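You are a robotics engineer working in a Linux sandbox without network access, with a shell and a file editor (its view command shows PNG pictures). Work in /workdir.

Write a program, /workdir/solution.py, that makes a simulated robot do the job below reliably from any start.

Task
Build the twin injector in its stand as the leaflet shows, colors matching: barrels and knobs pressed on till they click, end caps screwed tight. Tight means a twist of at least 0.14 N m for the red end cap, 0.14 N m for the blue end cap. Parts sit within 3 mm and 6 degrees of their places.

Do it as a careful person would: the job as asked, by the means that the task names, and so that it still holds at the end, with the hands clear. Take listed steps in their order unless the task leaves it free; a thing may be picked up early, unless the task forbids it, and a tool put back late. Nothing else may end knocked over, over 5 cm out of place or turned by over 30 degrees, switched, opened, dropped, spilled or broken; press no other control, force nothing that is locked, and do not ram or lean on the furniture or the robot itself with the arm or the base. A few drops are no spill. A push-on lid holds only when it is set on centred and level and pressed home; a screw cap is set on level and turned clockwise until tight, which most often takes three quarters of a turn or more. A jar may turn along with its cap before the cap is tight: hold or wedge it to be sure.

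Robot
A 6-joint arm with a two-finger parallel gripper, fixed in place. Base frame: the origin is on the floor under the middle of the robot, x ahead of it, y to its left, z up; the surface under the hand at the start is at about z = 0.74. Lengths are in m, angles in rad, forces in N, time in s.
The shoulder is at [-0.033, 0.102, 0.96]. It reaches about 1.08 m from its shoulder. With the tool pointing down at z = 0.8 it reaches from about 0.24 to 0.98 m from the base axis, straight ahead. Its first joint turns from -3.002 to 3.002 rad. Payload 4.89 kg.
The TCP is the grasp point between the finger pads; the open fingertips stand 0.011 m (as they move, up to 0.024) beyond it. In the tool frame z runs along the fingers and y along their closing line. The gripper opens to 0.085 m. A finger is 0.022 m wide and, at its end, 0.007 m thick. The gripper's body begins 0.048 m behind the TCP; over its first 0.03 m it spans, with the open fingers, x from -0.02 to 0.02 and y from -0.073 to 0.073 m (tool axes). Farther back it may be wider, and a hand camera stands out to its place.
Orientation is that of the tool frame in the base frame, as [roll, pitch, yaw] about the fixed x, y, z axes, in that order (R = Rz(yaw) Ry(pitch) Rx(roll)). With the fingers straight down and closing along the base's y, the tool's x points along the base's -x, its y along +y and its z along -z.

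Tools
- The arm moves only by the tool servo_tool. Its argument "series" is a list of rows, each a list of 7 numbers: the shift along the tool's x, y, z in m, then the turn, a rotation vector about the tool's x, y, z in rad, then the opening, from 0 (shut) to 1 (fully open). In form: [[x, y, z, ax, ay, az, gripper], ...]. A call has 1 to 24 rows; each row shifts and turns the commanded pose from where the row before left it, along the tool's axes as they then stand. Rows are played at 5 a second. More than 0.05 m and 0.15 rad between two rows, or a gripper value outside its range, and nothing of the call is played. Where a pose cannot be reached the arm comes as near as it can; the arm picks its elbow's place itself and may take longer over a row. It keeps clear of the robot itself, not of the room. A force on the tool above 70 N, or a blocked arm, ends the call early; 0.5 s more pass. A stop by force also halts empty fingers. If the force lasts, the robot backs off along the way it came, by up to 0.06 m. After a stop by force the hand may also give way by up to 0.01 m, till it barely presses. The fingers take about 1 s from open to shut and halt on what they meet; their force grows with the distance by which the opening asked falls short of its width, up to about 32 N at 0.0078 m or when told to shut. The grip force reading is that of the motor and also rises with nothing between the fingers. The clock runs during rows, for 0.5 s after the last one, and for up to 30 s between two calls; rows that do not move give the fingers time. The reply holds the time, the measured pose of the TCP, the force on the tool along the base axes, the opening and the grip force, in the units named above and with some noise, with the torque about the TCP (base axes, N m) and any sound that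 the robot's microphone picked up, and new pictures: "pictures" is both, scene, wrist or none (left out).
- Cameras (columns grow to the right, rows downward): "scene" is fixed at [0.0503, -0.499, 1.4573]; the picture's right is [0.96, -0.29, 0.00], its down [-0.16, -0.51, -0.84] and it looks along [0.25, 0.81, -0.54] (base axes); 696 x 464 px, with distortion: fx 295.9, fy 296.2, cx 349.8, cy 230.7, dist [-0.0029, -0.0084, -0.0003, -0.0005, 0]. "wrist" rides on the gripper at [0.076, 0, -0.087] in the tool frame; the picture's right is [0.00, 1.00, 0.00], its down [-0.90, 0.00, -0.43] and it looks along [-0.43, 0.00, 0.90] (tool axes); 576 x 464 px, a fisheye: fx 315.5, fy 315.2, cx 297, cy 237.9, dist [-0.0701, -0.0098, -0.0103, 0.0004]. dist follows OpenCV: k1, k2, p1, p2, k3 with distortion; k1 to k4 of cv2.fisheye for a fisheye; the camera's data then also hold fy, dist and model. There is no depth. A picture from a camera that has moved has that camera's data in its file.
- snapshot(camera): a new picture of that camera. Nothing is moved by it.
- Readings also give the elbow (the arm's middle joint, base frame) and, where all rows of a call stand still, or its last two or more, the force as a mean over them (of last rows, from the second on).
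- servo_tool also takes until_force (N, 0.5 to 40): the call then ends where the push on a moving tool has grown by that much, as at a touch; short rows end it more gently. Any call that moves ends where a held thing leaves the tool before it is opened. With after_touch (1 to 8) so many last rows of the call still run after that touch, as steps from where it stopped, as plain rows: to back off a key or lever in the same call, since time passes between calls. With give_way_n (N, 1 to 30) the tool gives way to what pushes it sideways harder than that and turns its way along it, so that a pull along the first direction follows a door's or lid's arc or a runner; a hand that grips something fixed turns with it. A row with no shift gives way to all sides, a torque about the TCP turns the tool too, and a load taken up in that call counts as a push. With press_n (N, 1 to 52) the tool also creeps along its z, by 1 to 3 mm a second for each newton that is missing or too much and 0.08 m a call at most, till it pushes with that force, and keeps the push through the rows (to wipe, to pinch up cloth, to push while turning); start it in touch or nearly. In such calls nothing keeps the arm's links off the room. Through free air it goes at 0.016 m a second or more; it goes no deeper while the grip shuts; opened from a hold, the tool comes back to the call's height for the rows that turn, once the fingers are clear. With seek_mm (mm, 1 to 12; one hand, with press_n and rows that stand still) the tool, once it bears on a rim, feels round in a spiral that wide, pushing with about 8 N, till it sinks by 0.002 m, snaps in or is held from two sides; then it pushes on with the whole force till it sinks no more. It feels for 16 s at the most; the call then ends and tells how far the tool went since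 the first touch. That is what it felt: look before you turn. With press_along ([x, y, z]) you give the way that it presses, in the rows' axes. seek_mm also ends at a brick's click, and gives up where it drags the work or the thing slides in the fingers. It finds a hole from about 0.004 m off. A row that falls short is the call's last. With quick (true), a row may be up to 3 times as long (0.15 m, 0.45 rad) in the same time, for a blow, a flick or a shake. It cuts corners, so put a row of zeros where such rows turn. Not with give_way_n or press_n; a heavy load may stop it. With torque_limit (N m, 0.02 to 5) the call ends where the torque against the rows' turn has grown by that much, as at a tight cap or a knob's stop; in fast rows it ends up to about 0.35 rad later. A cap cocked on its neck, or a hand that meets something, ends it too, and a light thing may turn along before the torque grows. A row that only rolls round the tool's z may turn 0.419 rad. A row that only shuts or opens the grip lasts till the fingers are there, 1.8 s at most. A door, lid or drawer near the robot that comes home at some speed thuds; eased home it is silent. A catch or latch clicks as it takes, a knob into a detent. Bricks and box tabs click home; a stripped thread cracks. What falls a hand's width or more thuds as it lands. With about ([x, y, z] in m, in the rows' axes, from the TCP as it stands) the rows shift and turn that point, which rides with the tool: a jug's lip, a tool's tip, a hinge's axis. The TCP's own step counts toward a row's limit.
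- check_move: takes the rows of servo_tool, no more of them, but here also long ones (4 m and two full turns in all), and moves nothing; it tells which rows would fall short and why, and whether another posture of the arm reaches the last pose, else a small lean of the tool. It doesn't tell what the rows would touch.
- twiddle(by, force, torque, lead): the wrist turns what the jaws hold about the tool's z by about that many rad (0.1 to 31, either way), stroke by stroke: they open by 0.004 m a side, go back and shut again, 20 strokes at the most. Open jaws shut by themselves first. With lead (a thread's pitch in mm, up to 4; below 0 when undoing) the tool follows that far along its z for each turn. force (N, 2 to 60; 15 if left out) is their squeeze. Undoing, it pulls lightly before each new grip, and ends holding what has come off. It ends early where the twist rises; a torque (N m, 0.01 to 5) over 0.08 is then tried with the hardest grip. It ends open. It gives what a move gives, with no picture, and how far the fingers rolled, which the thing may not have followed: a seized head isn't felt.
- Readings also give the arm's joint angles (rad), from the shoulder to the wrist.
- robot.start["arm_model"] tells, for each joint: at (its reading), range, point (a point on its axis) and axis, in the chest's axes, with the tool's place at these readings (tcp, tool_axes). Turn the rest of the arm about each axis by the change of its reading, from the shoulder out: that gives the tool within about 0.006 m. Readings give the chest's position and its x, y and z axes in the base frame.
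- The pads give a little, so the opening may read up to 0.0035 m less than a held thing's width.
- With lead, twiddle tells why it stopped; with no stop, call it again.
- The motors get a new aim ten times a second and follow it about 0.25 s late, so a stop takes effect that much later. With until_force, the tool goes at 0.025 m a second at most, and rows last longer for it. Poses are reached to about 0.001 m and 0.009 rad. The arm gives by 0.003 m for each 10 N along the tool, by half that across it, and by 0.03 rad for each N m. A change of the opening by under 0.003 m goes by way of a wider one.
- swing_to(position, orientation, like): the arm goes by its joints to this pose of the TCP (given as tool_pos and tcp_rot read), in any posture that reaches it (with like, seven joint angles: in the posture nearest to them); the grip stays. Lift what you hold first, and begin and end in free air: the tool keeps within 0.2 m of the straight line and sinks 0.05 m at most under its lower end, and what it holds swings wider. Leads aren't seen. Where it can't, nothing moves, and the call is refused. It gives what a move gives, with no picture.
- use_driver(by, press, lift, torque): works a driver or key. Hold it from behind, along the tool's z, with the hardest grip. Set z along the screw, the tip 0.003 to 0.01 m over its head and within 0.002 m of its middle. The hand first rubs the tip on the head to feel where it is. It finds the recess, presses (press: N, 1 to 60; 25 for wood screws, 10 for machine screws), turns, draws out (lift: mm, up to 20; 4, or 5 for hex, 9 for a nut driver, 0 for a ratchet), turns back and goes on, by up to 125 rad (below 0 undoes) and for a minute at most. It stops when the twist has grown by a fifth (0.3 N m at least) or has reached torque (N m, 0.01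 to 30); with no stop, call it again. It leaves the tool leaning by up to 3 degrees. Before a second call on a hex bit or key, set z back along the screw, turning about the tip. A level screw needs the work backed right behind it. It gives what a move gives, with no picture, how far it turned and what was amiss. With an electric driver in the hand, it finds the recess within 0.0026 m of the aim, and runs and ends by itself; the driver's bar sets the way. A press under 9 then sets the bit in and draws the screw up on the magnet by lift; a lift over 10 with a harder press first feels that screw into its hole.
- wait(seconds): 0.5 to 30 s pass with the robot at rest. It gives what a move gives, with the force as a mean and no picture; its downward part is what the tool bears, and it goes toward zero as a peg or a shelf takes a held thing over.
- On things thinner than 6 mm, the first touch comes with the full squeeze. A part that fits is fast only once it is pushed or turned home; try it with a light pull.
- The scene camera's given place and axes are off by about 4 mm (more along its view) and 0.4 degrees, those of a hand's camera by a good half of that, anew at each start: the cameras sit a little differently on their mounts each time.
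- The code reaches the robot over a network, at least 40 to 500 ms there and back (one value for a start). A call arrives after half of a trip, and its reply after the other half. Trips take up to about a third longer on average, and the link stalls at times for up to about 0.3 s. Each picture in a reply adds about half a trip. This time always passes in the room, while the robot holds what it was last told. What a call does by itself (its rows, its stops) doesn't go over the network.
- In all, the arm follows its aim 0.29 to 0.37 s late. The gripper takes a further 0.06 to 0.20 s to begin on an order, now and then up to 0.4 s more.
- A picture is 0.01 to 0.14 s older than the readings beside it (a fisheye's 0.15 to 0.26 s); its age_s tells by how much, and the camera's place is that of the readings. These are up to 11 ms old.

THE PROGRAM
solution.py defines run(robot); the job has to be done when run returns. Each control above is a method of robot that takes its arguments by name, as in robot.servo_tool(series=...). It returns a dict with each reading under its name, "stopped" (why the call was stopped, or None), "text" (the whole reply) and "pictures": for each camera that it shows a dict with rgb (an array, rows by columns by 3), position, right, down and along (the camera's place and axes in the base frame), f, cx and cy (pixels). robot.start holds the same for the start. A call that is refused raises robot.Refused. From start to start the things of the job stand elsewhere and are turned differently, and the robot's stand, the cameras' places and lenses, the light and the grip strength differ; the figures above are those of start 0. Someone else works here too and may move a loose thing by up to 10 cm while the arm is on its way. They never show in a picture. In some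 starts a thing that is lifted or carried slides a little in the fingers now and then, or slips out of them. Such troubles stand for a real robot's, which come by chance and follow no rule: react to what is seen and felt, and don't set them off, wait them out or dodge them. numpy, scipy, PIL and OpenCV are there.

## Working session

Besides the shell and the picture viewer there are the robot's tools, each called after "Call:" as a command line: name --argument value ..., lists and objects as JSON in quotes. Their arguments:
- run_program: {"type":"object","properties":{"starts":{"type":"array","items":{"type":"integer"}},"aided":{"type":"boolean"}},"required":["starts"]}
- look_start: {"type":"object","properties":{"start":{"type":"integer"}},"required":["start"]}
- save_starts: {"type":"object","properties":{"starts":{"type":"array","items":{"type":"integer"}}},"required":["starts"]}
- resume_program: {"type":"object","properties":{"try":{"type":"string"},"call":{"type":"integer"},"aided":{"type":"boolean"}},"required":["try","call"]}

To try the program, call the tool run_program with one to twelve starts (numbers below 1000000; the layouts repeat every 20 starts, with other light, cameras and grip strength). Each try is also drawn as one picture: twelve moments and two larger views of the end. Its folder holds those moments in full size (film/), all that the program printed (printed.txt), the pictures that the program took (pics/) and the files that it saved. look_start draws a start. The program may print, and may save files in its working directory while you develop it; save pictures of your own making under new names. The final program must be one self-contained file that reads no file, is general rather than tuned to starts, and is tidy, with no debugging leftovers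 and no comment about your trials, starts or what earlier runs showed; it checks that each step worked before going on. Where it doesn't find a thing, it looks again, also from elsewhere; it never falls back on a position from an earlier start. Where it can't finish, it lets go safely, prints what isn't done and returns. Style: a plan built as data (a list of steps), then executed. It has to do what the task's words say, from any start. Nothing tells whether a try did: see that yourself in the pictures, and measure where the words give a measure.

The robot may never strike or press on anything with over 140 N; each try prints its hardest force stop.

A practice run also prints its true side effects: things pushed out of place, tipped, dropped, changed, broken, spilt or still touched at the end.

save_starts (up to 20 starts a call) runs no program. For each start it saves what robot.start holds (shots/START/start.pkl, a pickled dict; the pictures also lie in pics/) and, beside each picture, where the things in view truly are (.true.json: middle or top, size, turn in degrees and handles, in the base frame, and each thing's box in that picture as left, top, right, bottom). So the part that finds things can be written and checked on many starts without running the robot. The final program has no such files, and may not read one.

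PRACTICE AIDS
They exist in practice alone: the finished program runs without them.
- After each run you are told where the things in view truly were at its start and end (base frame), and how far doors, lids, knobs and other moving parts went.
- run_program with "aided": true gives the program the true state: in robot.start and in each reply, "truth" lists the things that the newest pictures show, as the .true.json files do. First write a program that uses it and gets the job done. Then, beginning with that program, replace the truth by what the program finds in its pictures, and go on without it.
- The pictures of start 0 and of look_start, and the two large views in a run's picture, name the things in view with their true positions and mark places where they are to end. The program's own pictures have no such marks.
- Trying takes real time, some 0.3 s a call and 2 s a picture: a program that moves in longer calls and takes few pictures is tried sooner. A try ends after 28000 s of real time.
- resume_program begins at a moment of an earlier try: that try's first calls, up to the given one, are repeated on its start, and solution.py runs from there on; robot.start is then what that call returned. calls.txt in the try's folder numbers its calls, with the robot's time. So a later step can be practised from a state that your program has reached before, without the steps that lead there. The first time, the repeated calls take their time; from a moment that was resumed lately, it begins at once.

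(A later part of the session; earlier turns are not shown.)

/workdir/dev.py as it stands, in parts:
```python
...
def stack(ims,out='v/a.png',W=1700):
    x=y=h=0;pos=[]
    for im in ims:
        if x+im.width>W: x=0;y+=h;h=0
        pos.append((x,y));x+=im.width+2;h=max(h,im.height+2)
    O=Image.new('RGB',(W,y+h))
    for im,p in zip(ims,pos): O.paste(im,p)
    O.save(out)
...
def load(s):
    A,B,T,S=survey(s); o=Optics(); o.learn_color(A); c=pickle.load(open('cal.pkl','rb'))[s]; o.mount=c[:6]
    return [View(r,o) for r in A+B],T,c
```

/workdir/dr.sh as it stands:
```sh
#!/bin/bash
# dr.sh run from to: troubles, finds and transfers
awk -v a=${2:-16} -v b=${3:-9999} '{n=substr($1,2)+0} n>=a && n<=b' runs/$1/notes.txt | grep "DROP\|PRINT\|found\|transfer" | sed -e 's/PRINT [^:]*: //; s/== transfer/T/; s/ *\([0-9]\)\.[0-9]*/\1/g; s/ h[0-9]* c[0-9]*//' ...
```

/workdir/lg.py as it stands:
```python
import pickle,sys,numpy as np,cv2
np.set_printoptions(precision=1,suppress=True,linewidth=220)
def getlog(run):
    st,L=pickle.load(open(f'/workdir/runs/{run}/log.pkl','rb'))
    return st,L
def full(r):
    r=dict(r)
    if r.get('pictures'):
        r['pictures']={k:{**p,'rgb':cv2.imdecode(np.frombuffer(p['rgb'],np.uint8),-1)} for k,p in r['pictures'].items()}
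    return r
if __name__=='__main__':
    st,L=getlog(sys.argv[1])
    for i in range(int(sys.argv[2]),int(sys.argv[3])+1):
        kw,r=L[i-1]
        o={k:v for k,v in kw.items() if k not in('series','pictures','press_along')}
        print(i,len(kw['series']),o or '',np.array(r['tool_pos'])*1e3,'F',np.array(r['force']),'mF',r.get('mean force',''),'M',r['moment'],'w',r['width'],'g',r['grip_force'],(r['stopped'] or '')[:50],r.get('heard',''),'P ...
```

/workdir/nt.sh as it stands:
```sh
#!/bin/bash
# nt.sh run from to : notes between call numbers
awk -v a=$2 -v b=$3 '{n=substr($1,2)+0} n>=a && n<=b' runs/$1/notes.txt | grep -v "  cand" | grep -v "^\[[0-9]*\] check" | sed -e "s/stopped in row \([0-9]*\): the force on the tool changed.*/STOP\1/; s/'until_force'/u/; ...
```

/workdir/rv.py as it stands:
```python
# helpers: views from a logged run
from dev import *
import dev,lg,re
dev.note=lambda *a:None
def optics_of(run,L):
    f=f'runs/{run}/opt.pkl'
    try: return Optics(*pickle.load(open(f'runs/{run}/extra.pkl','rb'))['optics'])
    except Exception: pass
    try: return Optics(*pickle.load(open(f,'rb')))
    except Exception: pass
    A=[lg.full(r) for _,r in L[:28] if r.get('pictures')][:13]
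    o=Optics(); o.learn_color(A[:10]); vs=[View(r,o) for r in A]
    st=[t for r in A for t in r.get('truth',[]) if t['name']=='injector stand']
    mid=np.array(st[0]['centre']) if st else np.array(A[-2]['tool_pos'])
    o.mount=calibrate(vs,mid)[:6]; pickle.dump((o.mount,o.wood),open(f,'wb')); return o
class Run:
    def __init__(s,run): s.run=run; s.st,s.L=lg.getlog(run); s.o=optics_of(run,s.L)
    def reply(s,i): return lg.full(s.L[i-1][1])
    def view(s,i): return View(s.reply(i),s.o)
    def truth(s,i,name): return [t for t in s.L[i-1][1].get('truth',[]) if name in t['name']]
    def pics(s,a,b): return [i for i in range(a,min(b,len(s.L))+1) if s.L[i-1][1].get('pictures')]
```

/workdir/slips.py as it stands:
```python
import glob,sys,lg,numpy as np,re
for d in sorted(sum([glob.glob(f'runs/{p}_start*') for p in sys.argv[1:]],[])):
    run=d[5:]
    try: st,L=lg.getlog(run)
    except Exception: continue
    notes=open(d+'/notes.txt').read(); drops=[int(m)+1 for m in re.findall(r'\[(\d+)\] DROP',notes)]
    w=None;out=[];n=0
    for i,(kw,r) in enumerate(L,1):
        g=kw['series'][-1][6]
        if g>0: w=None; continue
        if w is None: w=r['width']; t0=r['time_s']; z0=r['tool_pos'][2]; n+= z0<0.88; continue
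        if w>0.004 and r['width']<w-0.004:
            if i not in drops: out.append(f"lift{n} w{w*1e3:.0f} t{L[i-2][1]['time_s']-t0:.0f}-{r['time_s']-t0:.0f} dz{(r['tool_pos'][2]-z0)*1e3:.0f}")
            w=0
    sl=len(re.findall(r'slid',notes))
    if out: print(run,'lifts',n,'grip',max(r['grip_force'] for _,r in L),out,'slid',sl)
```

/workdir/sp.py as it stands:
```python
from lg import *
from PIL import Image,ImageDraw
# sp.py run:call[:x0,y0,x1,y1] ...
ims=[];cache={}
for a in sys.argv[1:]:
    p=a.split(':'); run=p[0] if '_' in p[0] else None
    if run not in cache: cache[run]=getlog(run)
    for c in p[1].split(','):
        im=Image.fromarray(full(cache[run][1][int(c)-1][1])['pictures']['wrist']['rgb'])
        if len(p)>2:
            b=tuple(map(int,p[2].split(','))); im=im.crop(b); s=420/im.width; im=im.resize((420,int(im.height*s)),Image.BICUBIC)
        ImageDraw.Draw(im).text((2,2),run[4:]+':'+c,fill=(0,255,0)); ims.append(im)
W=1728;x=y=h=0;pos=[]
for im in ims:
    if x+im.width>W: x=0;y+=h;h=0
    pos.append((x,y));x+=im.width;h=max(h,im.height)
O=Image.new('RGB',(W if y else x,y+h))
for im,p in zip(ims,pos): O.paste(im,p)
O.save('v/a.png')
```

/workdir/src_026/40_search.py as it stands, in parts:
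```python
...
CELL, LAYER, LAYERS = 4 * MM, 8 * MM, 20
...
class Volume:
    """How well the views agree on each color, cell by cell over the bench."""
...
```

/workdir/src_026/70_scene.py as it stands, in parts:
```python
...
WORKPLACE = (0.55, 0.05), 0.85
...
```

```bash
cd /workdir; ./nt.sh 027_start47 16 62 190; echo; ./nt.sh 027_start56 14 60 190; ./dr.sh 027_start56 40 200
```

```text
[16] target block s0.95 m1.00 n362 d[-0.1 -0.4  0. ] r[-0.  -0.  -4.9]
[17] target block s0.86 m0.89 n554 d[ 0.2 -0.1  0. ] r[-0.  -0.  -0.7]
[19] 14 {u: 6} [360.3 460.  791.9] F [ 0.4  0.4 -0.5] Mz -0.02 w 0.0593   
[22] target block s0.70 m0.73 n495 d[-0.8 -0.5  0. ] r[-0.   0.  -3.3]
[24] load block s0.80/0.70 n496 d[-0.1  0.3 -0.2] r[-0.  0. -0.]
[24] stand s0.84 n406 d[-0.3  0.4  0. ] r[ 0.  -0.  -2.9] [603.5 392.4 740. ] t0.0 y-140.7
[26] 6 {u: 4} [604.2 392.6 824.8] F [ 1.1 -0.4 -3.3] Mz -0.03 w 0.044   
[31] 5 {u: 2.5} [602.7 391.9 819.3] F [ 0.   0.6 -4.7] Mz 0.02 w 0.044 STOP4
[32] 12 {p: 5.0, 'give_way_n': 1} [603.3 392.1 808.1] F [-1.2 -0.9  3.4] Mz -0.01 w 0.044   
[32] feel -0.1 [ 1.9 -4.9  4.2]
[34] stand s0.92 n448 d[ 0.4 -0.   0. ] r[-0.  -0.   2.4] [603.9 392.4 740. ] t0.0 y-140.6
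[34] built block s0.92 m0.88 n522 d[-0.4  0.2 -0.3] r[-0.9  0.7  1. ]
[34] found block [603.5 392.6 759.7] t0.1 y-140.5
[38] found red barrel [346.3 637.1 758.9] t90.0 y-41.8
[38] == transfer red barrel BENCH (0, 0, 91) h1.0 c3.6 from [273.  702.7 764.6] t127.5 y-41.8 to [257.2 635.1 838.4] t142.5 y-120.0 54 54
[40] target red barrel s0.94 m0.94 n127 d[-0.3  0.2  0. ] r[-0.   0.  -2.4]
[41] target red barrel s0.90 m0.90 n251 d[-0.1 -0.2  0. ] r[0.  0.  0.2]
[43] 18 {u: 6} [271.6 701.8 765.4] F [-0.3  0.2 -0.1] Mz -0.03 w 0.0543   
[48] target red barrel s0.85 m0.85 n248 d[-0.3  0.1  0. ] r[-0.  -0.   0.4]
[50] 24 {} [257.6 634.5 913.2] F [ 0.1 -0.7 -0.8] Mz 0.02 w 0.0 stopped in row 24: the held thing left the tool; the command  
[50] PRINT red barrel: the part has left the fingers
[52] 2 {} [257.6 634.5 913.2] F [-0.2  0.4 -0.3] Mz 0.01 w 0.0453  thud 

[14] found board [381.8 538.5 740. ] t0.0 y-66.4
[14] found block [472.8 651.7 742. ] t20.9 y-176.9
[14] found red barrel [531.  322.2 740. ] t0.0 y-0.0
[14] found blue barrel [361.9 330.4 740. ] t0.0 y-0.0
[14] found red cap [576.6 234.7 740.1] t0.0 y0.0
[14] found blue cap [834.5 128.1 740.1] t0.0 y-0.6
[14] found yoke [619.6  51.6 740.1] t0.0 y77.2
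[14] found plunger [803.3 -60.3 740. ] t0.0 y-0.0
[14] found plunger [667.4 169.3 740. ] t0.0 y0.0
[14] found knob [762.1 -29.1 740.1] t0.0 y-0.0
[14] found knob [750.2 104.2 740.1] t0.0 y0.0
[17] found block [472.3 651.6 741.7] t21.3 y-176.5
[17] == transfer block final (0, 0, 34) h0.0 c0.3 from [487.  652.5 779.5] t158.7 y-176.5 to [713.4 327.5 800.6] t180.0 y130.9 59 59
[20] target block s0.94 m0.99 n379 d[0.1 0.3 0. ] r[ 0.  -0.   0.9]
[21] target block s0.92 m0.91 n498 d[0.4 0.1 0. ] r[ 0.   0.  -0.1]
[23] 22 {u: 6} [489.1 653.1 781.4] F [0.3 0.7 0. ] Mz 0.01 w 0.0593   
[27] target block s0.78 m0.73 n453 d[-0.   0.4  0. ] r[ 0. -0. -3.]
[28] 6 {} [485.6 653.1 861.4] F [-0.4  1.   0.4] Mz 0.0 w 0.0 stopped in row 6: the held thing left the tool; the commande  
[28] PRINT block: the part has left the fingers
[35] found block [453.2 671.1 761.8] t90.0 y-177.1
[35] == transfer block BENCH (36, 0, 34) h2.2 c5.1 from [408.2 702.8 769.1] t135.0 y2.9 to [186.8 689.7 841.9] t135.0 y-110.0 44 44
[37] target block s0.98 m1.00 n225 d[ 0.2 -0.4  0. ] r[-0.  -0.   3.5]
[38] target block s0.98 m1.00 n303 d[-0.4  0.   0. ] r[-0. -0. -1.]
[40] 18 {u: 6} [408.1 702.8 772.4] F [ 0.4  0.6 -0.4] Mz 0.02 w 0.0444   
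[43] target block s0.88 m0.93 n353 d[ 0.1 -0.1  0. ] r[ 0.   0.  -0.3]
[45] 24 {} [186.3 689.6 909.1] F [-0.6 -0.2  0. ] Mz -0.02 w 0.0 stopped in row 24: the held thing left the tool; the command  
[45] PRINT block: the part has left the fingers
[52] found block [164.1 576.7 745.8] t54.0 y-98.5
[56] found block [163.9 576.1 745.8] t54.0 y-98.4
[56] == transfer block BENCH (-36, 0, 34) h2.4 c6.7 from [190.3 618.7 776.3] t129.9 y-122.7 to [104.9 584.4 844.6] t127.5 y-110.0 44 44
[58] target block s0.77 m0.72 n338 d[-0.4  0.5  0. ] r[ 0.  -0.  -3.4]
[59] target block s0.60 m0.49 n419 d[-0.2  0.5  0. ] r[-0.  -0.  -1.7]
[45] the part has left the fingers
[52] found block [164 576 745] t54 y-98
[56] found block [163 576 745] t54 y-98
[56] T block BENCH (-36, 0, 34) from [190 618 776] t129 y-122 to [104 584 844] t127 y-110 44 44
[75] found block [ 76 607 798] t89 y-87
[79] found block [ 77 607 798] t89 y-87
[79] T block final (0, 0, 34) from [113 594 803] t135 y160 to [716 324  798] t135 y-49 59 59
[93] the block is no longer held as it was taken
[102] found block [ -0 670 742] t21 y79
[123] found block [-86 671 788] t180 y135
[123] T block BENCH (0, 0, 34) from [-96 680 767] t135 y-44 to [ 59 596 811] t135 y-100 59 59
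[127] the block is not as it was seen
[146] found block [-117  696  788] t180 y134
[163] found block [-120  694  788] t180 y134
[163] T block BENCH (0, 0, 34) from [-111  685  767] t135 y-45 to [ 60 603 811] t135 y-100 59 59
[167] the block is not as it was seen
[186] found block [-115  699  788] t180 y136
```

View /workdir/runs/027_start47/film.png

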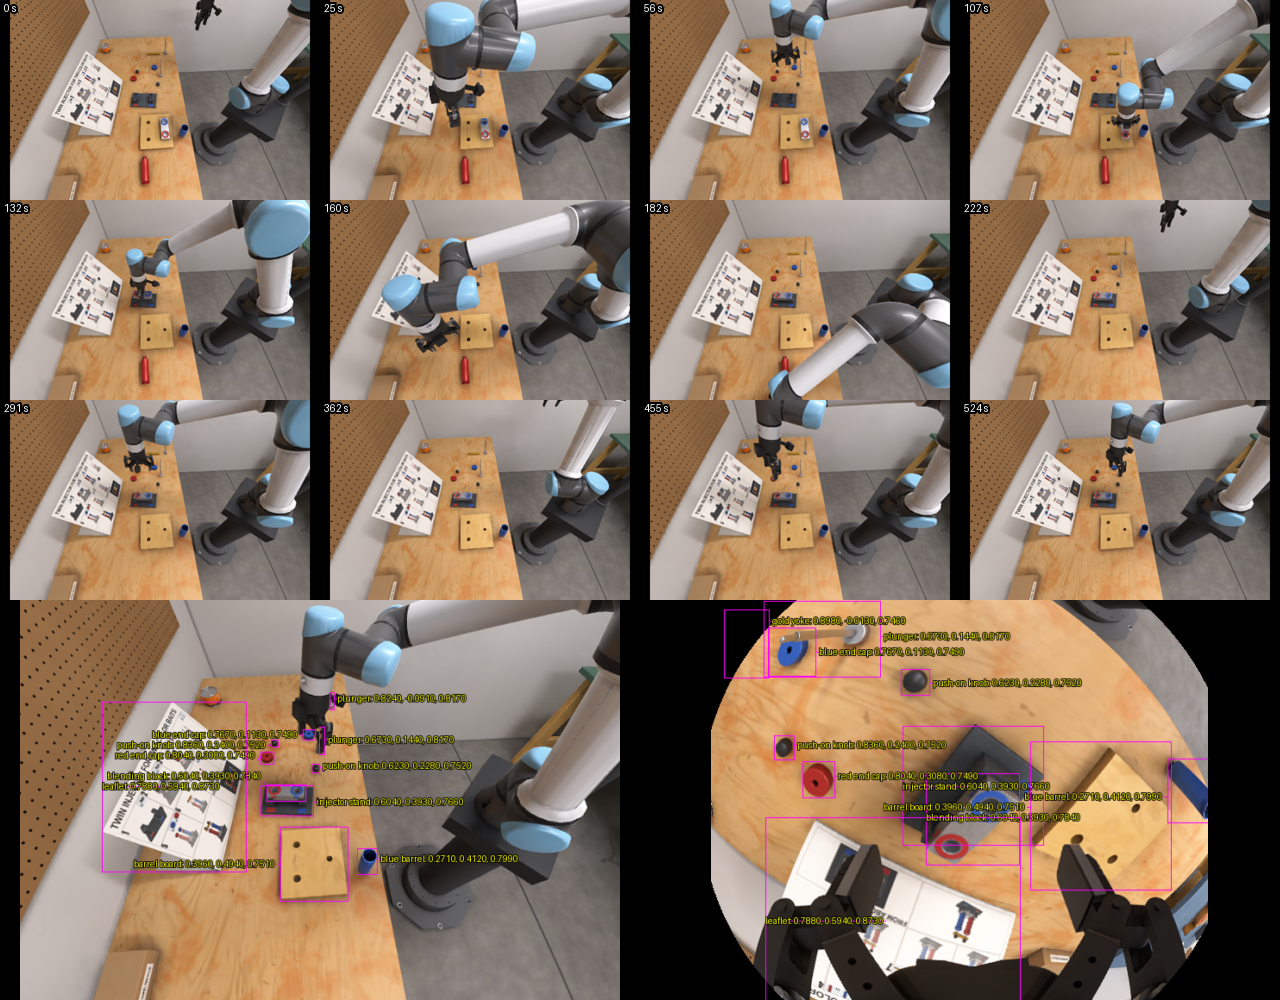

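View /workdir/runs/027_start56/film.png

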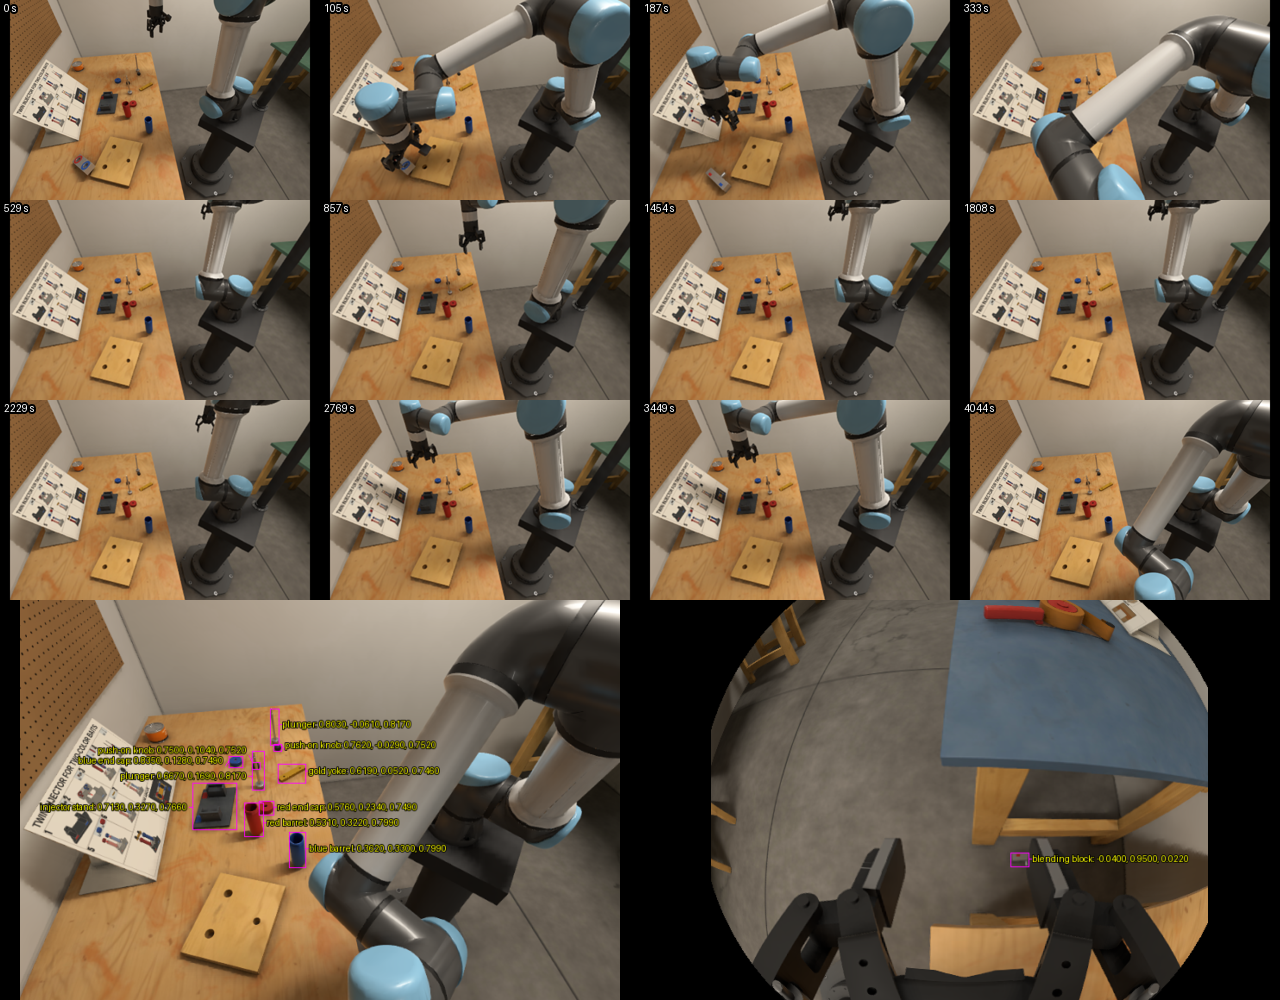

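```bash
cd /workdir && python3 lg.py 027_start47 48 53; python3 lg.py 027_start56 27 29;  python3 lg.py 027_start56 43 46; ./nt.sh 027_start56 56 104 170; rm -f v/*.png; python3 sp.py 027_start47:48,50 027_start56:43,45,93,96
```

```text
48 2  [272.9 703.3 764. ] F [-1.4  0.2  0.5] mF [0.11, 0.14, 0.19] M [0.0, -0.01, -0.03] w 0.0374 g 30.2   PIC t187.0
49 5  [273.  702.6 827.2] F [-0.2 -0.3 -0.7] mF  M [-0.01, 0.06, 0.02] w 0.0374 g 29.4    t189.2
50 24  [257.6 634.5 913.2] F [ 0.1 -0.7 -0.8] mF [-0.22, -0.4, 0.13] M [0.02, -0.04, 0.02] w 0.0 g 17.2 stopped in row 24: the held thing left the tool; t  PIC t194.9
51 3  [257.6 634.5 913.2] F [ 0.3 -0.3 -0.3] mF [0.0, -0.02, 0.13] M [-0.02, 0.0, -0.01] w 0.0 g 17.6    t196.4
52 2  [257.6 634.5 913.2] F [-0.2  0.4 -0.3] mF [0.1, -0.01, 0.18] M [0.0, -0.02, 0.01] w 0.0453 g 0.1  thud  t198.3
53 2  [257.6 634.5 913.2] F [ 0.3 -0.2  0. ] mF [0.09, 0.15, 0.17] M [0.02, 0.0, 0.03] w 0.0453 g 0.0    t199.5
27 2  [487.2 653.  779.6] F [ 0.1 -0.4 -0.1] mF [-0.04, 0.1, -0.01] M [-0.01, 0.04, -0.01] w 0.0439 g 29.9   PIC t145.9
28 6  [485.6 653.1 861.4] F [-0.4  1.   0.4] mF  M [0.0, 0.02, 0.0] w 0.0 g 22.3 stopped in row 6: the held thing left the tool; th   t148.9
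29 3  [485.6 653.2 861.4] F [ 0.   0.1 -0.4] mF [0.09, -0.04, -0.02] M [-0.01, 0.0, -0.02] w 0.0 g 22.2    t150.4
43 2  [408.2 703.  770.3] F [0.6 0.7 0.7] mF [0.04, 0.42, -0.01] M [-0.01, -0.01, -0.03] w 0.0279 g 29.5   PIC t205.1
44 5  [409.  702.9 836.9] F [ 0.2  0.1 -3.9] mF  M [0.01, 0.16, 0.0] w 0.0279 g 29.7    t207.3
45 24  [186.3 689.6 909.1] F [-0.6 -0.2  0. ] mF  M [0.02, 0.01, -0.02] w 0.0 g 23.6 stopped in row 24: the held thing left the tool; t   t213.6
46 3  [186.3 689.6 909.2] F [ 0.5  0.2 -0.1] mF [-0.01, -0.19, 0.32] M [0.02, -0.02, 0.02] w 0.0 g 23.6    t215.0
[56] found block [163.9 576.1 745.8] t54.0 y-98.4
[56] == transfer block BENCH (-36, 0, 34) h2.4 c6.7 from [190.3 618.7 776.3] t129.9 y-122.7 to [104.9 584.4 844.6] t127.5 y-110.0 44 44
[58] target block s0.77 m0.72 n338 d[-0.4  0.5  0. ] r[ 0.  -0.  -3.4]
[59] target block s0.60 m0.49 n419 d[-0.2  0.5  0. ] r[-0.  -0.  -1.7]
[61] 24 {u: 6} [181.1 635.2 792.2] F [ 0.3 -0.3 -0.6] Mz 0.01 w 0.0439   
[62] 6 {u: 6} [189.1 619.8 777. ] F [ 0.2 -0.2 -0.5] Mz 0.0 w 0.0439   
[69] target block s0.44 m0.69 n358 d[-1.3  0.2  0. ] r[0.  0.  9.9]
[71] load block s0.52/0.44 n354 d[-0.   0.  -0.3] r[ 0. -0.  0.]
[72] 24 {u: 3} [104.5 585.5 846.1] F [-0.1 -0.1 -3.1] Mz 0.01 w 0.0281 STOP22
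[75] found block [ 76.6 607.6 798.7] t89.9 y-87.9
[79] found block [ 77.4 607.9 798.7] t89.9 y-87.3
[79] == transfer block final (0, 0, 34) h1.0 c3.8 from [113.8 594.9 803.4] t135.1 y160.0 to [716.5 324.  798.6] t135.0 y-49.1 59 59
[82] target block s0.93 m0.93 n116 d[0.3 0.3 0. ] r[-0.   0.  -7.8]
[84] 24 {u: 6} [114.2 595.3 817.8] F [ 0.4 -0.9  0.4] Mz -0.01 w 0.06   
[85] 4 {u: 6} [114.5 595.2 804.8] F [ 0.2 -0.2  0.4] Mz 0.02 w 0.06   
[90] target block s0.74 m0.74 n114 d[0.8 0.8 0. ] r[ 0.   0.  -6.4]
[93] load block s0.23/0.74 n108 d[0.3 0.3 0.2] r[-0. -0.  0.]
[93] slid block s0.51 m0.51 n77 d[-3.   4.5 13. ] r[35.6 16.5  8.5]
[93] PRINT block: the block is no longer held as it was taken
[97] load block s0.03/0.74 n109 d[-0. -0. -0.] r[ 0. -0. -0.]
[97] slid block s0.26 m0.26 n124 d[ 0.9  4.9 -2.2] r[  8.3 -23.1 -42.6]
[99] 24 {u: 3} [  0.7 681.5 810.9] F [-0.5  0.  -3.8] Mz 0.02 w 0.0441 STOP15
[101] 2 {} [  1.5 680.8 811.2] F [-0.6 -1.  -0.2] Mz 0.01 w 0.0596  thud, thud, thud 
[102] found block [ -0.2 670.7 742.5] t21.1 y79.9Traceback (most recent call last):
  File "/workdir/sp.py", line 9, in <module>
    im=Image.fromarray(full(cache[run][1][int(c)-1][1])['pictures']['wrist']['rgb'])
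                       ~~~~~~~~~~~~~~~~~~~~~~~~~~~~~~~~~~~~~~~~~~~~^^^^^^^^^
KeyError: 'wrist'
```

```bash
cd /workdir && cat src/40_search.py
```

```text
# ---------------------------------------------------------------- finding things

CELL, LAYER, LAYERS = 4 * MM, 8 * MM, 20


@dataclass(eq=False)
class Thing:
    kind: Kind
    pose: np.ndarray
    inspected: bool = False

    @property
    def shape(self):
        return self.kind.shape

    @property
    def middle(self):
        return apply(self.pose, self.shape.middle)

    @property
    def skin(self):
        return apply(self.pose, self.shape.skin)


def resting(shape, up):
    """The pose at which a shape lies on z = 0 with that axis up and its middle over the origin."""
    T = pose(R=raising(up))
    return shifted(T, -np.r_[apply(T, shape.middle)[:2], shape.lowest(T)])


@lru_cache(maxsize=None)
def template(kind, up):
    """A resting pose, and the spots round it where each color should (weight over 0) or should not show."""
    T = resting(kind.shape, up)
    corners = apply(T, kind.shape.corners)
    size = np.ptp(corners, axis=0).max()
    rim, step = 10 * MM + size / 20, max(CELL, size / 45)
    ticks = [np.arange(lo - rim, hi + rim, step) for lo, hi in zip(corners.min(0)[:2], corners.max(0)[:2])]
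    heights = np.arange(0.5, min(LAYERS, corners[:, 2].max() / LAYER + 0.8)) * LAYER
    spots = np.stack(np.meshgrid(*ticks, heights), -1).reshape(-1, 3)
    local = apply(inv(T), spots)
    near = kind.shape.distance(local) < 1.5 * rim
    spots, local = spots[near], local[near]
    rays = [-Z @ T[:3, :3]] + [-tipped(28, toward(a)) @ T[:3, :3] for a in np.arange(6) * np.pi / 3]
    seen = np.stack([kind.shape.cast(local - ray, np.tile(ray, (len(local), 1)))[1] for ray in rays], 1)
    seen = shown(np.where(seen == ELSE, WOOD, seen), T)
    shares = {color: (seen == color).mean(1) for color in range(CHROME)}
    colors = [c for c in shares if (shares[c] > 0.5).sum() > 2 and (c != WOOD or not shares[PINE].any())]
    random, cues = np.random.default_rng(0), []
    for color in colors:
        for sign, chosen in ((1, shares[color] >= 0.7 * shares[color].max()), (-1, shares[color] < 0.1)):
            picks = random.permutation(np.flatnonzero(chosen))[:40]
            cues += [(*spots[i], color, sign / len(picks) / len(colors)) for i in picks]
    cues = np.array(cues)
    main = max((c for c in colors if c != WOOD), key=lambda c: shares[c].sum())
    strong = spots[shares[main] >= 0.8 * shares[main].max()]
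    anchor = strong[np.linalg.norm(strong - strong.mean(0), axis=1).argmin()]
    cues[:, :2] -= anchor[:2]
    return shifted(T, -anchor * [1, 1, 0]), cues, main, int(anchor[2] / LAYER)


class Volume:
    """How well the views agree on each color, cell by cell over the bench."""

    def __init__(self, views, centre, radius):
        ticks = np.arange(-radius, radius, CELL)
        self.grid = np.stack(np.meshgrid(centre[0] + ticks, centre[1] + ticks, [BENCH]), -1)[:, :, 0].astype(np.float32)
        self.bare = self.agreed(views, self.grid)[..., WOOD] > 0.6
        labels, _ = ndimage.label(ndimage.binary_opening(self.bare, iterations=3))
        self.bench = np.zeros(self.bare.shape, np.uint8)
        if labels.any():
            largest = labels == np.bincount(labels[labels > 0]).argmax()
            cv2.fillConvexPoly(self.bench, cv2.convexHull(np.argwhere(largest)[:, ::-1].astype(np.int32)), 1)
        wide = ndimage.binary_dilation(self.bench, iterations=12)
        self.odds = np.zeros((CHROME, LAYERS + 3) + self.bare.shape, np.uint8)
        for layer in range(LAYERS):
            self.odds[:, layer, wide] = 255 * self.agreed(views, self.grid[wide] + (layer + 0.5) * LAYER * Z).T

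    @staticmethod
    def agreed(views, points):
        total, weights = np.zeros(points.shape[:-1] + (CHROME,), np.float32), np.full(points.shape[:-1], 0.3)
        for view in views:
            distance = np.linalg.norm(points - view.eye, axis=-1)
            near = distance < 0.75
            if near.any():
                uv = view.project(points[near])
                weight = sample(view.clear, uv, cv2.INTER_NEAREST) / distance[near] ** 2
                total[near] += view.odds_at(uv)[:, :CHROME] * weight[:, None]
                weights[near] += weight
        return total / weights[..., None]

    def covered(self, things):
        """The cells under the things."""
        mask = np.zeros(self.bare.shape, np.uint8)
        for thing in things:
            corners = (apply(thing.pose, thing.shape.corners) - self.grid[0, 0])[:, :2] / CELL
            cv2.fillConvexPoly(mask, cv2.convexHull(np.round(corners).astype(np.int32)), 1)
        return mask > 0

    def proposals(self, kind, up, cells, height, most=8):
        """The best scores and poses for a thing that rests so high over these cells."""
        T, cues, main, layer = template(kind, tuple(up))
        floor, stride = round(height / LAYER), 1 + int(np.ptp(cues[:, :2]) / 0.12)
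        rows, columns = np.nonzero((cells & (self.odds[main, layer + floor] > 90))[::stride, ::stride])
        rows, columns = rows * stride, columns * stride
        yaws = np.zeros(1) if kind.round and abs(up[2]) == 1 else np.radians(np.arange(0, 360, 8))
        scores = np.zeros((len(rows), len(yaws)))
        for k, yaw in enumerate(yaws):
            dx, dy = np.round(cues[:, :3] @ rot(yaw * Z)[:2].T / CELL).astype(int).T
            start = np.ravel_multi_index((cues[:, 3].astype(int), (cues[:, 2] / LAYER).astype(int) + floor, 0, 0),
                                         self.odds.shape)
            index = (start + dy * self.bare.shape[1] + dx) + (rows * self.bare.shape[1] + columns)[:, None]
            scores[:, k] = self.odds.take(index, mode="clip") @ cues[:, 4].astype(np.float32) / 255
        found = []
        while len(found) < most and scores.max(initial=0) > 0.15:
            i, k = np.unravel_index(scores.argmax(), scores.shape)
            place = self.grid[rows[i], columns[i]] + height * Z
            found.append((scores[i, k], pose(place, rot(yaws[k] * Z)) @ T))
            scores[np.ix_(np.hypot(rows - rows[i], columns - columns[i]) < 5 * stride,
                          np.abs(wrap(yaws - yaws[k])) < 1.0)] = 0
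        return found


FLOORS = {"board": 22 * MM, "stand": 11.7 * MM}
LEVEL = np.array([6 * MM, 6 * MM, 0, 0, 0, 0.1])
ANYHOW = np.array([4 * MM, 4 * MM, 3 * MM, 0.06, 0.06, 0.06])


def views_of(shape, T, views, most=5):
    """The nearest views that show some of the shape."""
    corners = apply(T, shape.corners)
    showing = [view for view in views if view.sees(corners).mean() > 0.3]
    return sorted(showing, key=lambda view: np.linalg.norm(view.eye - corners.mean(0)))[:most]


def blockers(things, T):
    return [(t.shape, t.pose) for t in things if np.linalg.norm(t.middle - T[:3, 3]) < 0.3]


def touches(shape, T, things, gap):
    skin = apply(T, shape.skin)
    return any(thing.shape.gap(thing.pose, skin) < gap for thing in things)


def borne(kind, T, things):
    """Whether a thing could stay at T: by itself on the bench, or on other things."""
    height, up = kind.shape.lowest(T) - BENCH, T[2, :3]
    own = np.array([np.hypot(up[0], up[1]), 0, up[2]]) if kind.round else up
    by_itself = height < 3 * MM and max(own @ stable for stable in kind.stable) > np.cos(0.1)
    return height > -3 * MM and (by_itself or touches(kind.shape, T, things, 4 * MM))


def locate(kind, T, views, things):
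    """A fit near T: at that height and slant, unless the views show it otherwise."""
    views, others = views_of(kind.shape, T, views), blockers(things, T)
    if kind.shape is LEAFLET:
        return fit(kind.shape, T, views, 3 * LEVEL, others, (30, 20, 10, 5, 3))
    flat = fit(kind.shape, T, views, LEVEL, others)
    if len(views) < 2 or not kind.grips:
        return flat
    if not borne(kind, flat.pose, []):
        free = fit(kind.shape, flat.pose, views, 2 * ANYHOW, others, (14, 10, 5, 3))
    else:
        free = fit(kind.shape, flat.pose, views, ANYHOW, others)
    differs = kind.shape.apart(free.pose, flat.pose) > 3 * MM and free.support > flat.support + 0.08
    return free if borne(kind, free.pose, things) and (differs or not borne(kind, flat.pose, things)) else flat


def overlaps(shape, T, things):
    core = apply(T, 0.2 * shape.middle + 0.8 * shape.skin[::1 + len(shape.skin) // 300])
    return any((t.shape.distance(apply(inv(t.pose), core)) < 0).mean() > 0.2 for t in things)


def guesses_for(kind, volume, known):
    """Scores and poses for a thing on the bench, on or in the board, on the stand, or propped on something."""
    bench = (volume.bench > 0) & ~volume.covered([t for t in known if t.kind.name in ("leaflet", "board")])
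    guesses = []
    for up in kind.stable:
        floors = [(bench, 0.0)]
        for thing in known if kind.grips else []:
            if thing.kind.name in FLOORS:
                sunk = kind.stub * (thing.shape is BOARD and up[2] == 1)
                floors += [(volume.covered([thing]), FLOORS[thing.kind.name] - depth * MM) for depth in {0, sunk}]
        guesses += [(score + (0.2 if up[2] == 1 else 0), T)
                    for cells, height in floors for score, T in volume.proposals(kind, up, cells, height)]
    near = ndimage.binary_dilation(volume.covered(known), iterations=25) & (volume.bench > 0)
    guesses += [(score, T) for up in kind.leans for score, T in volume.proposals(kind, up, near, 0.0)
                if touches(kind.shape, T, known, 15 * MM)]
    return guesses


def search(kind, wanted, volume, views, known, hints=()):
    """Up to so many things of a kind that the views show besides the known ones. hints: poses to try as well."""
    guesses = sorted(guesses_for(kind, volume, known) + [(0.5, T) for T in hints], key=lambda guess: -guess[0])
    tried, found = [], {}
    for score, T in guesses:
        sure = [thing for thing, (first, merit) in found.items() if first + merit > 1.2]
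        settled = [thing for thing in sure if found[thing][0] > score + 0.3]
        if len(settled) >= wanted or len(tried) >= 20 + 10 * wanted:
            break
        if overlaps(kind.shape, T, known + settled) or len(sure) >= wanted and not touches(kind.shape, T, sure, FAR / 2):
            continue
        result = locate(kind, T, views, known)
        note(kind, score, result)
        merit = result.merit * (1 if not kind.grips or borne(kind, result.pose, known) else 0.7)
        tried.append((score, merit, Thing(kind, result.pose)))
        found = {}
        for first, merit, thing in sorted(tried, key=lambda t: -0.5 * t[0] - t[1] - 0.1 * (slant(t[2].pose) < 0.1)):
            if merit > max(0.35, 0.85 - first) and not overlaps(kind.shape, thing.pose, [*known, *found]):
                found[thing] = first, merit
    return list(found)[:wanted]


def way_up(thing, views, known):
    """The best of all the ways for a small round thing to lie where it is."""
    kind, poses = thing.kind, [thing.pose]
    floor = np.r_[thing.middle[:2], kind.shape.lowest(thing.pose)]
    for up in kind.stable:
        yaws = [0] if abs(up[2]) == 1 else np.radians(np.arange(0, 360, 30))
        poses += [pose(floor, rot(yaw * Z)) @ resting(kind.shape, up) for yaw in yaws]
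    fits = [locate(kind, T, views, known) for T in poses]
    for f in sorted(fits, key=lambda f: -f.merit)[:4]: note(kind, 0, f)
    return max(fits, key=lambda f: f.merit + 0.08 * (slant(f.pose) < 0.1)).pose
```

```bash
cd /workdir && python3 lg.py 027_start56 88 106 | cut -c1-170; rm -f v/*.png; python3 sp.py 027_start56:90,93,97,102,105 027_start47:48
```

```text
88 1  [113.4 594.6 802.8] F [ 1.  -0.2  0.1] mF  M [0.04, -0.01, 0.02] w 0.06 g 0.0    t376.1
89 1  [114.3 595.4 802.7] F [0.3 0.6 0.7] mF  M [-0.01, 0.02, 0.03] w 0.06 g 0.1    t377.2
90 2  [114.7 595.6 802.8] F [-0.2 -1.  -0.9] mF [-0.17, -0.25, 0.06] M [0.01, 0.02, -0.01] w 0.0441 g 29.8   PIC t379.5
91 8  [114.2 594.7 909.7] F [-1.   0.  -3.9] mF  M [0.01, -0.02, 0.01] w 0.0441 g 29.3    t382.4
92 24  [818.4 366.6 848.3] F [ 0.   0.3 -3.6] mF  M [-0.17, -0.11, 0.01] w 0.0441 g 29.6    t389.0
93 5  [818.8 366.  837.4] F [-0.5  0.1 -3.1] mF [0.26, 0.13, -3.64] M [-0.14, -0.14, 0.0] w 0.0441 g 29.9   PIC t390.9
94 3  [818.8 366.  837.4] F [ 0.2  0.4 -4.5] mF [0.04, 0.0, -3.63] M [-0.17, -0.11, -0.03] w 0.0441 g 29.4    t399.4
95 1  [804.  358.7 857.2] F [ 0.2  0.1 -3.7] mF  M [-0.15, -0.17, 0.01] w 0.0441 g 30.0    t400.6
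96 24  [138.6 728.7 914.9] F [-0.8 -0.8 -3.8] mF  M [-0.12, -0.07, -0.02] w 0.0441 g 29.8    t406.9
97 10  [ -1.4 679.7 861.5] F [ 0.4 -0.5 -3.8] mF [-0.26, 0.12, -3.76] M [-0.2, 0.02, -0.02] w 0.0441 g 28.8   PIC t409.9
98 3  [  0.  681.3 861.4] F [-0.2 -0.1 -3.7] mF [0.08, 0.21, -3.5] M [-0.15, 0.04, 0.0] w 0.0441 g 29.6    t421.0
99 24 {'until_force': 3} [  0.7 681.5 810.9] F [-0.5  0.  -3.8] mF  M [-0.18, 0.02, 0.02] w 0.0441 g 29.6 stopped in row 15: the force on the tool changed b   t424.8
100 2  [  1.5 680.8 811.2] F [-0.8  0.  -3.2] mF [-0.05, -0.07, -3.44] M [-0.15, 0.03, 0.01] w 0.0441 g 29.4    t426.1
101 2  [  1.5 680.8 811.2] F [-0.6 -1.  -0.2] mF [0.02, 0.11, -0.69] M [-0.01, -0.02, 0.01] w 0.0596 g 0.1  thud, thud, thud  t427.8
102 8  [  1.2 680.9 892.2] F [0.2 0.9 0.6] mF [-0.13, 0.15, 0.18] M [0.0, 0.03, 0.0] w 0.0596 g 0.1   PIC t430.3
103 3  [  1.3 682.1 939.3] F [-1.   0.4 -0.6] mF  M [-0.01, -0.02, 0.01] w 0.0596 g 0.0    t432.2
104 24  [741.6 434.9 966.9] F [ 0.  -0.3  0.3] mF [0.11, -0.5, 0.03] M [0.01, 0.01, 0.0] w 0.0853 g 0.0    t437.9
105 3  [741.6 435.  966.9] F [-0.1 -0.8 -0.5] mF [0.22, 0.26, 0.03] M [0.0, -0.01, 0.0] w 0.0853 g 0.1   PIC t439.4
106 18  [739.1 327.6 949.9] F [-0.5 -0.6  0.4] mF [0.07, -0.02, 0.29] M [-0.02, 0.02, 0.02] w 0.0853 g 0.0   PIC t444.4
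```

View /workdir/v/a.png

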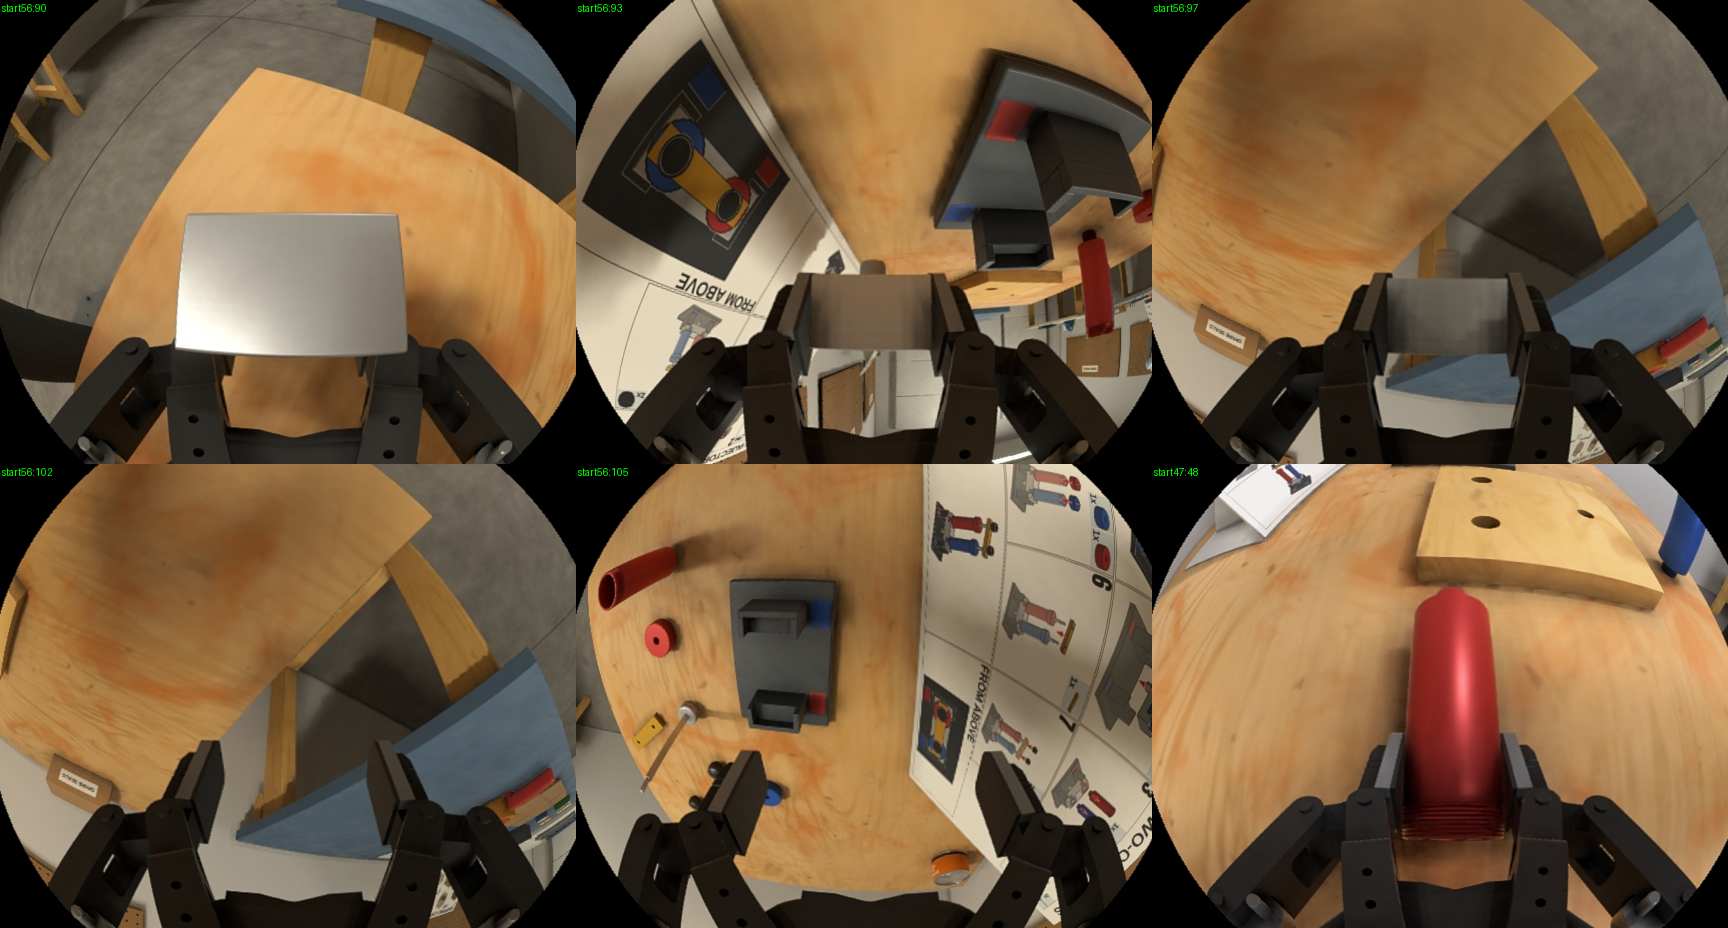

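```bash
cd /workdir && cat t_room.py; cat > t_room2.py <<'E'
from rv import *
import glob
ims=[]
for run in sys.argv[1:]:
    R=Run(run); calls=R.pics(1,30)[:10]; ex=pickle.load(open(f'runs/{run}/extra.pkl','rb')); calls=ex['disc'][0]['calls']
    views=[R.view(i) for i in calls]
    vol=Volume(views,*WORKPLACE)
    inland = ndimage.distance_transform_edt(vol.bench) * CELL > 0.09
    room=inland & ndimage.binary_erosion(vol.bare, iterations=12)
    im=np.zeros(vol.bare.shape+(3,),np.uint8); im[vol.bench>0]=(0,0,160); im[vol.bare]+=np.array([150,110,0],np.uint8); im[room]=(0,200,0)
    im=Image.fromarray(im[::-1]).resize((282,282)); ImageDraw.Draw(im).text((2,2),run); ims.append(im)
stack(ims,W=1710)
E
export OMP_NUM_THREADS=1 OPENBLAS_NUM_THREADS=1; rm -f v/*.png; python3 t_room2.py 027_start56 027_start57 027_start47 $(cd runs; ls -d 026_start* 023_start2* 025_start4[035])
```

```text
from rv import *
ims=[]
for run in sys.argv[1:]:
    r=Run(run); V=[r.view(i) for i in r.pics(1,14)[:10]]
    vol=Volume(V,*WORKPLACE)
    inland=ndimage.distance_transform_edt(vol.bench)*CELL>0.09
    tot=np.zeros(vol.bare.shape+(3,)); w=np.full(vol.bare.shape,1e-6)
    for v in V:
        uv=v.project(vol.grid); d=np.linalg.norm(vol.grid-v.eye,axis=-1); k=sample(v.clear,uv,cv2.INTER_NEAREST)/d**4
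        tot+=sample(v.rgb,uv)*k[...,None]; w+=k
    im=(tot/w[...,None]).astype(np.uint8)
    for m,c in ((vol.bare,(0,0,255)),(vol.bench,(255,0,0)),(inland&ndimage.binary_erosion(vol.bare,iterations=12),(0,255,0))):
        m=m.astype(np.uint8); im[(m-cv2.erode(m,np.ones((3,3),np.uint8)))>0]=c
    im=Image.fromarray(im[::-1]); ImageDraw.Draw(im).text((2,2),run,fill=(255,255,0)); ims.append(im)
stack(ims,W=1712)Traceback (most recent call last):
  File "/workdir/t_room2.py", line 5, in <module>
    R=Run(run); calls=R.pics(1,30)[:10]; ex=pickle.load(open(f'runs/{run}/extra.pkl','rb')); calls=ex['disc'][0]['calls']
                                                                                                   ~~^^^^^^^^
KeyError: 'disc'
```

View /workdir/v/a.png

```text
The path /workdir/v/a.png does not exist. Please provide a valid path.
```

```bash
cd /workdir && export OMP_NUM_THREADS=1 OPENBLAS_NUM_THREADS=1; rm -f v/*.png; python3 t_room.py 027_start56 027_start57 027_start47 026_start46 026_start48 026_start49 026_start50 026_start52 026_start53 026_start54 026_start55 023_start20
```

```text
(no output)
```

View /workdir/v/a.png

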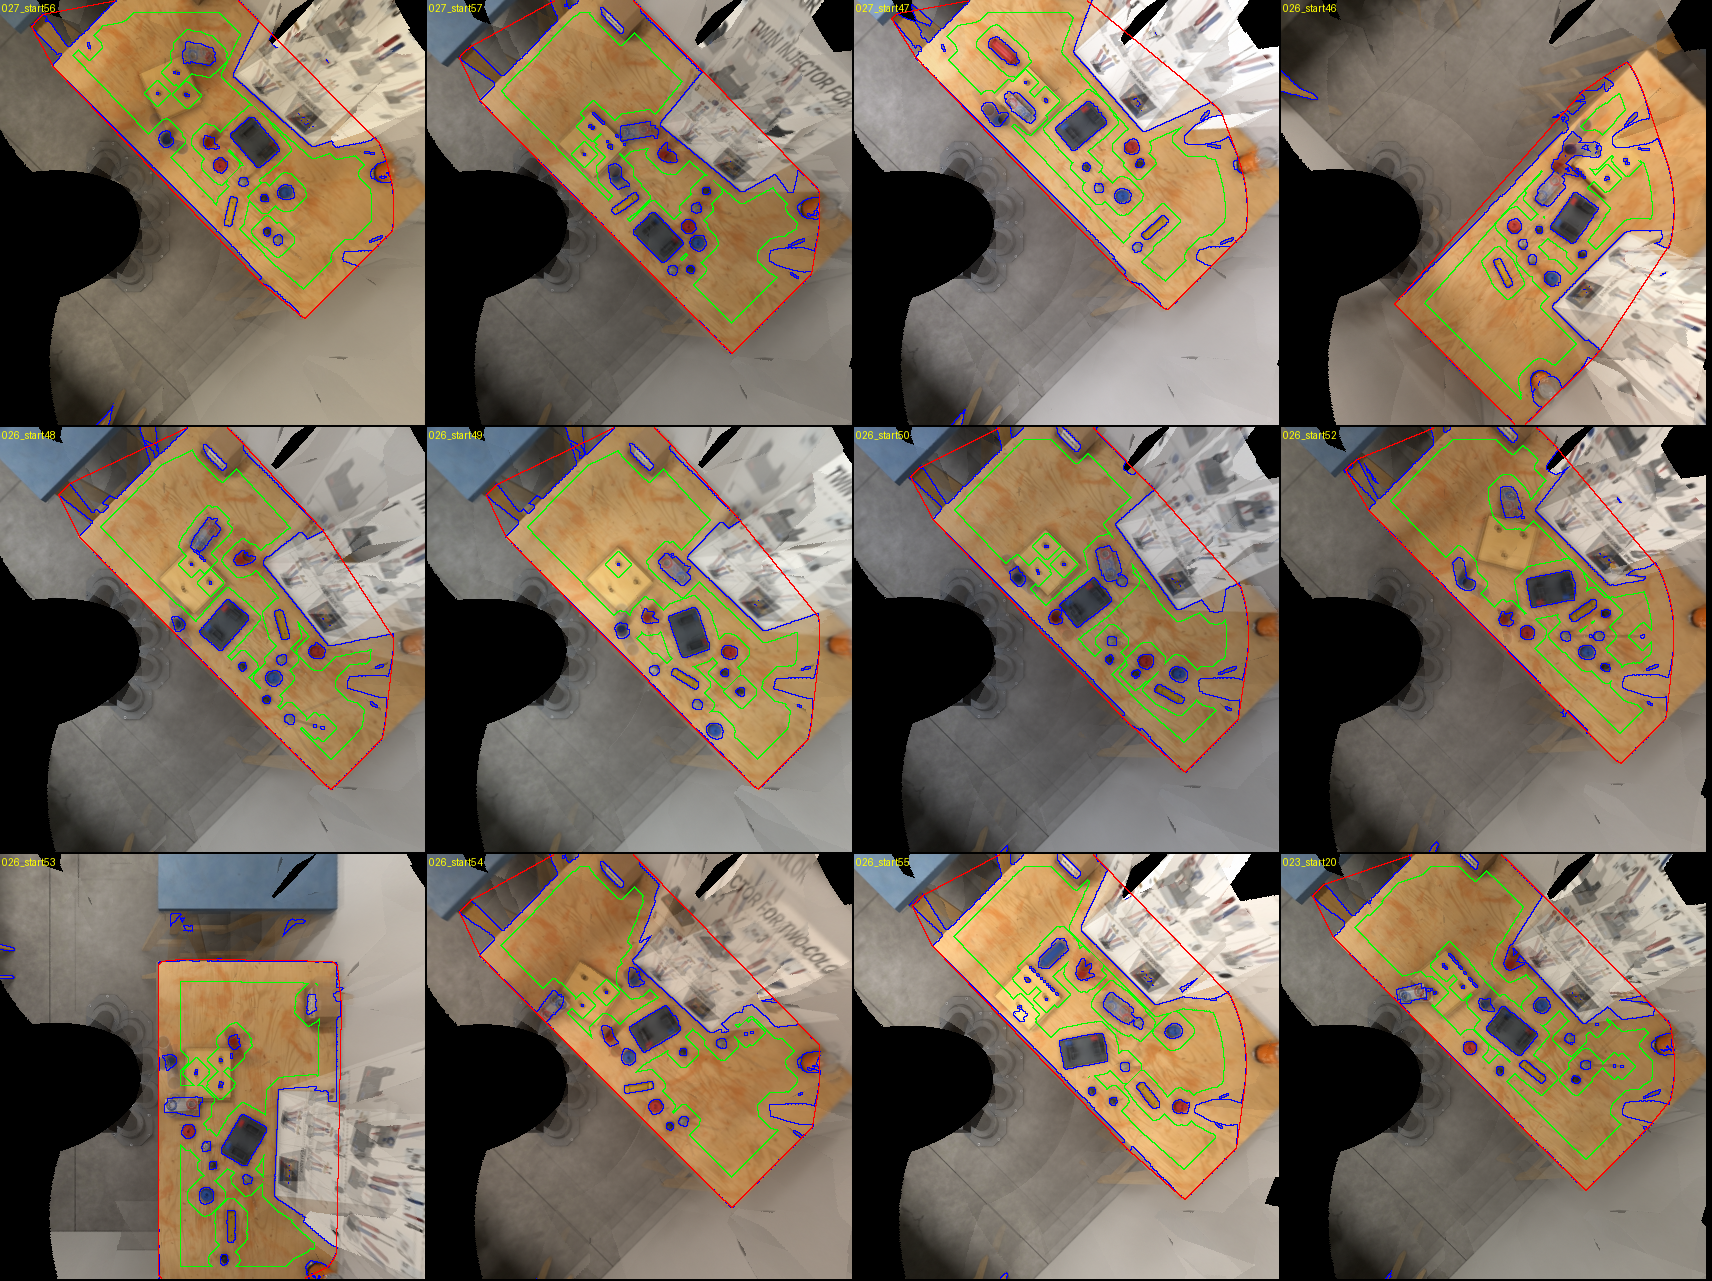

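```bash
cd /workdir && export OMP_NUM_THREADS=1; timeout 500 python3 slips.py 01 02 2>&1 | cut -c1-220
```

```text
(no output)
```

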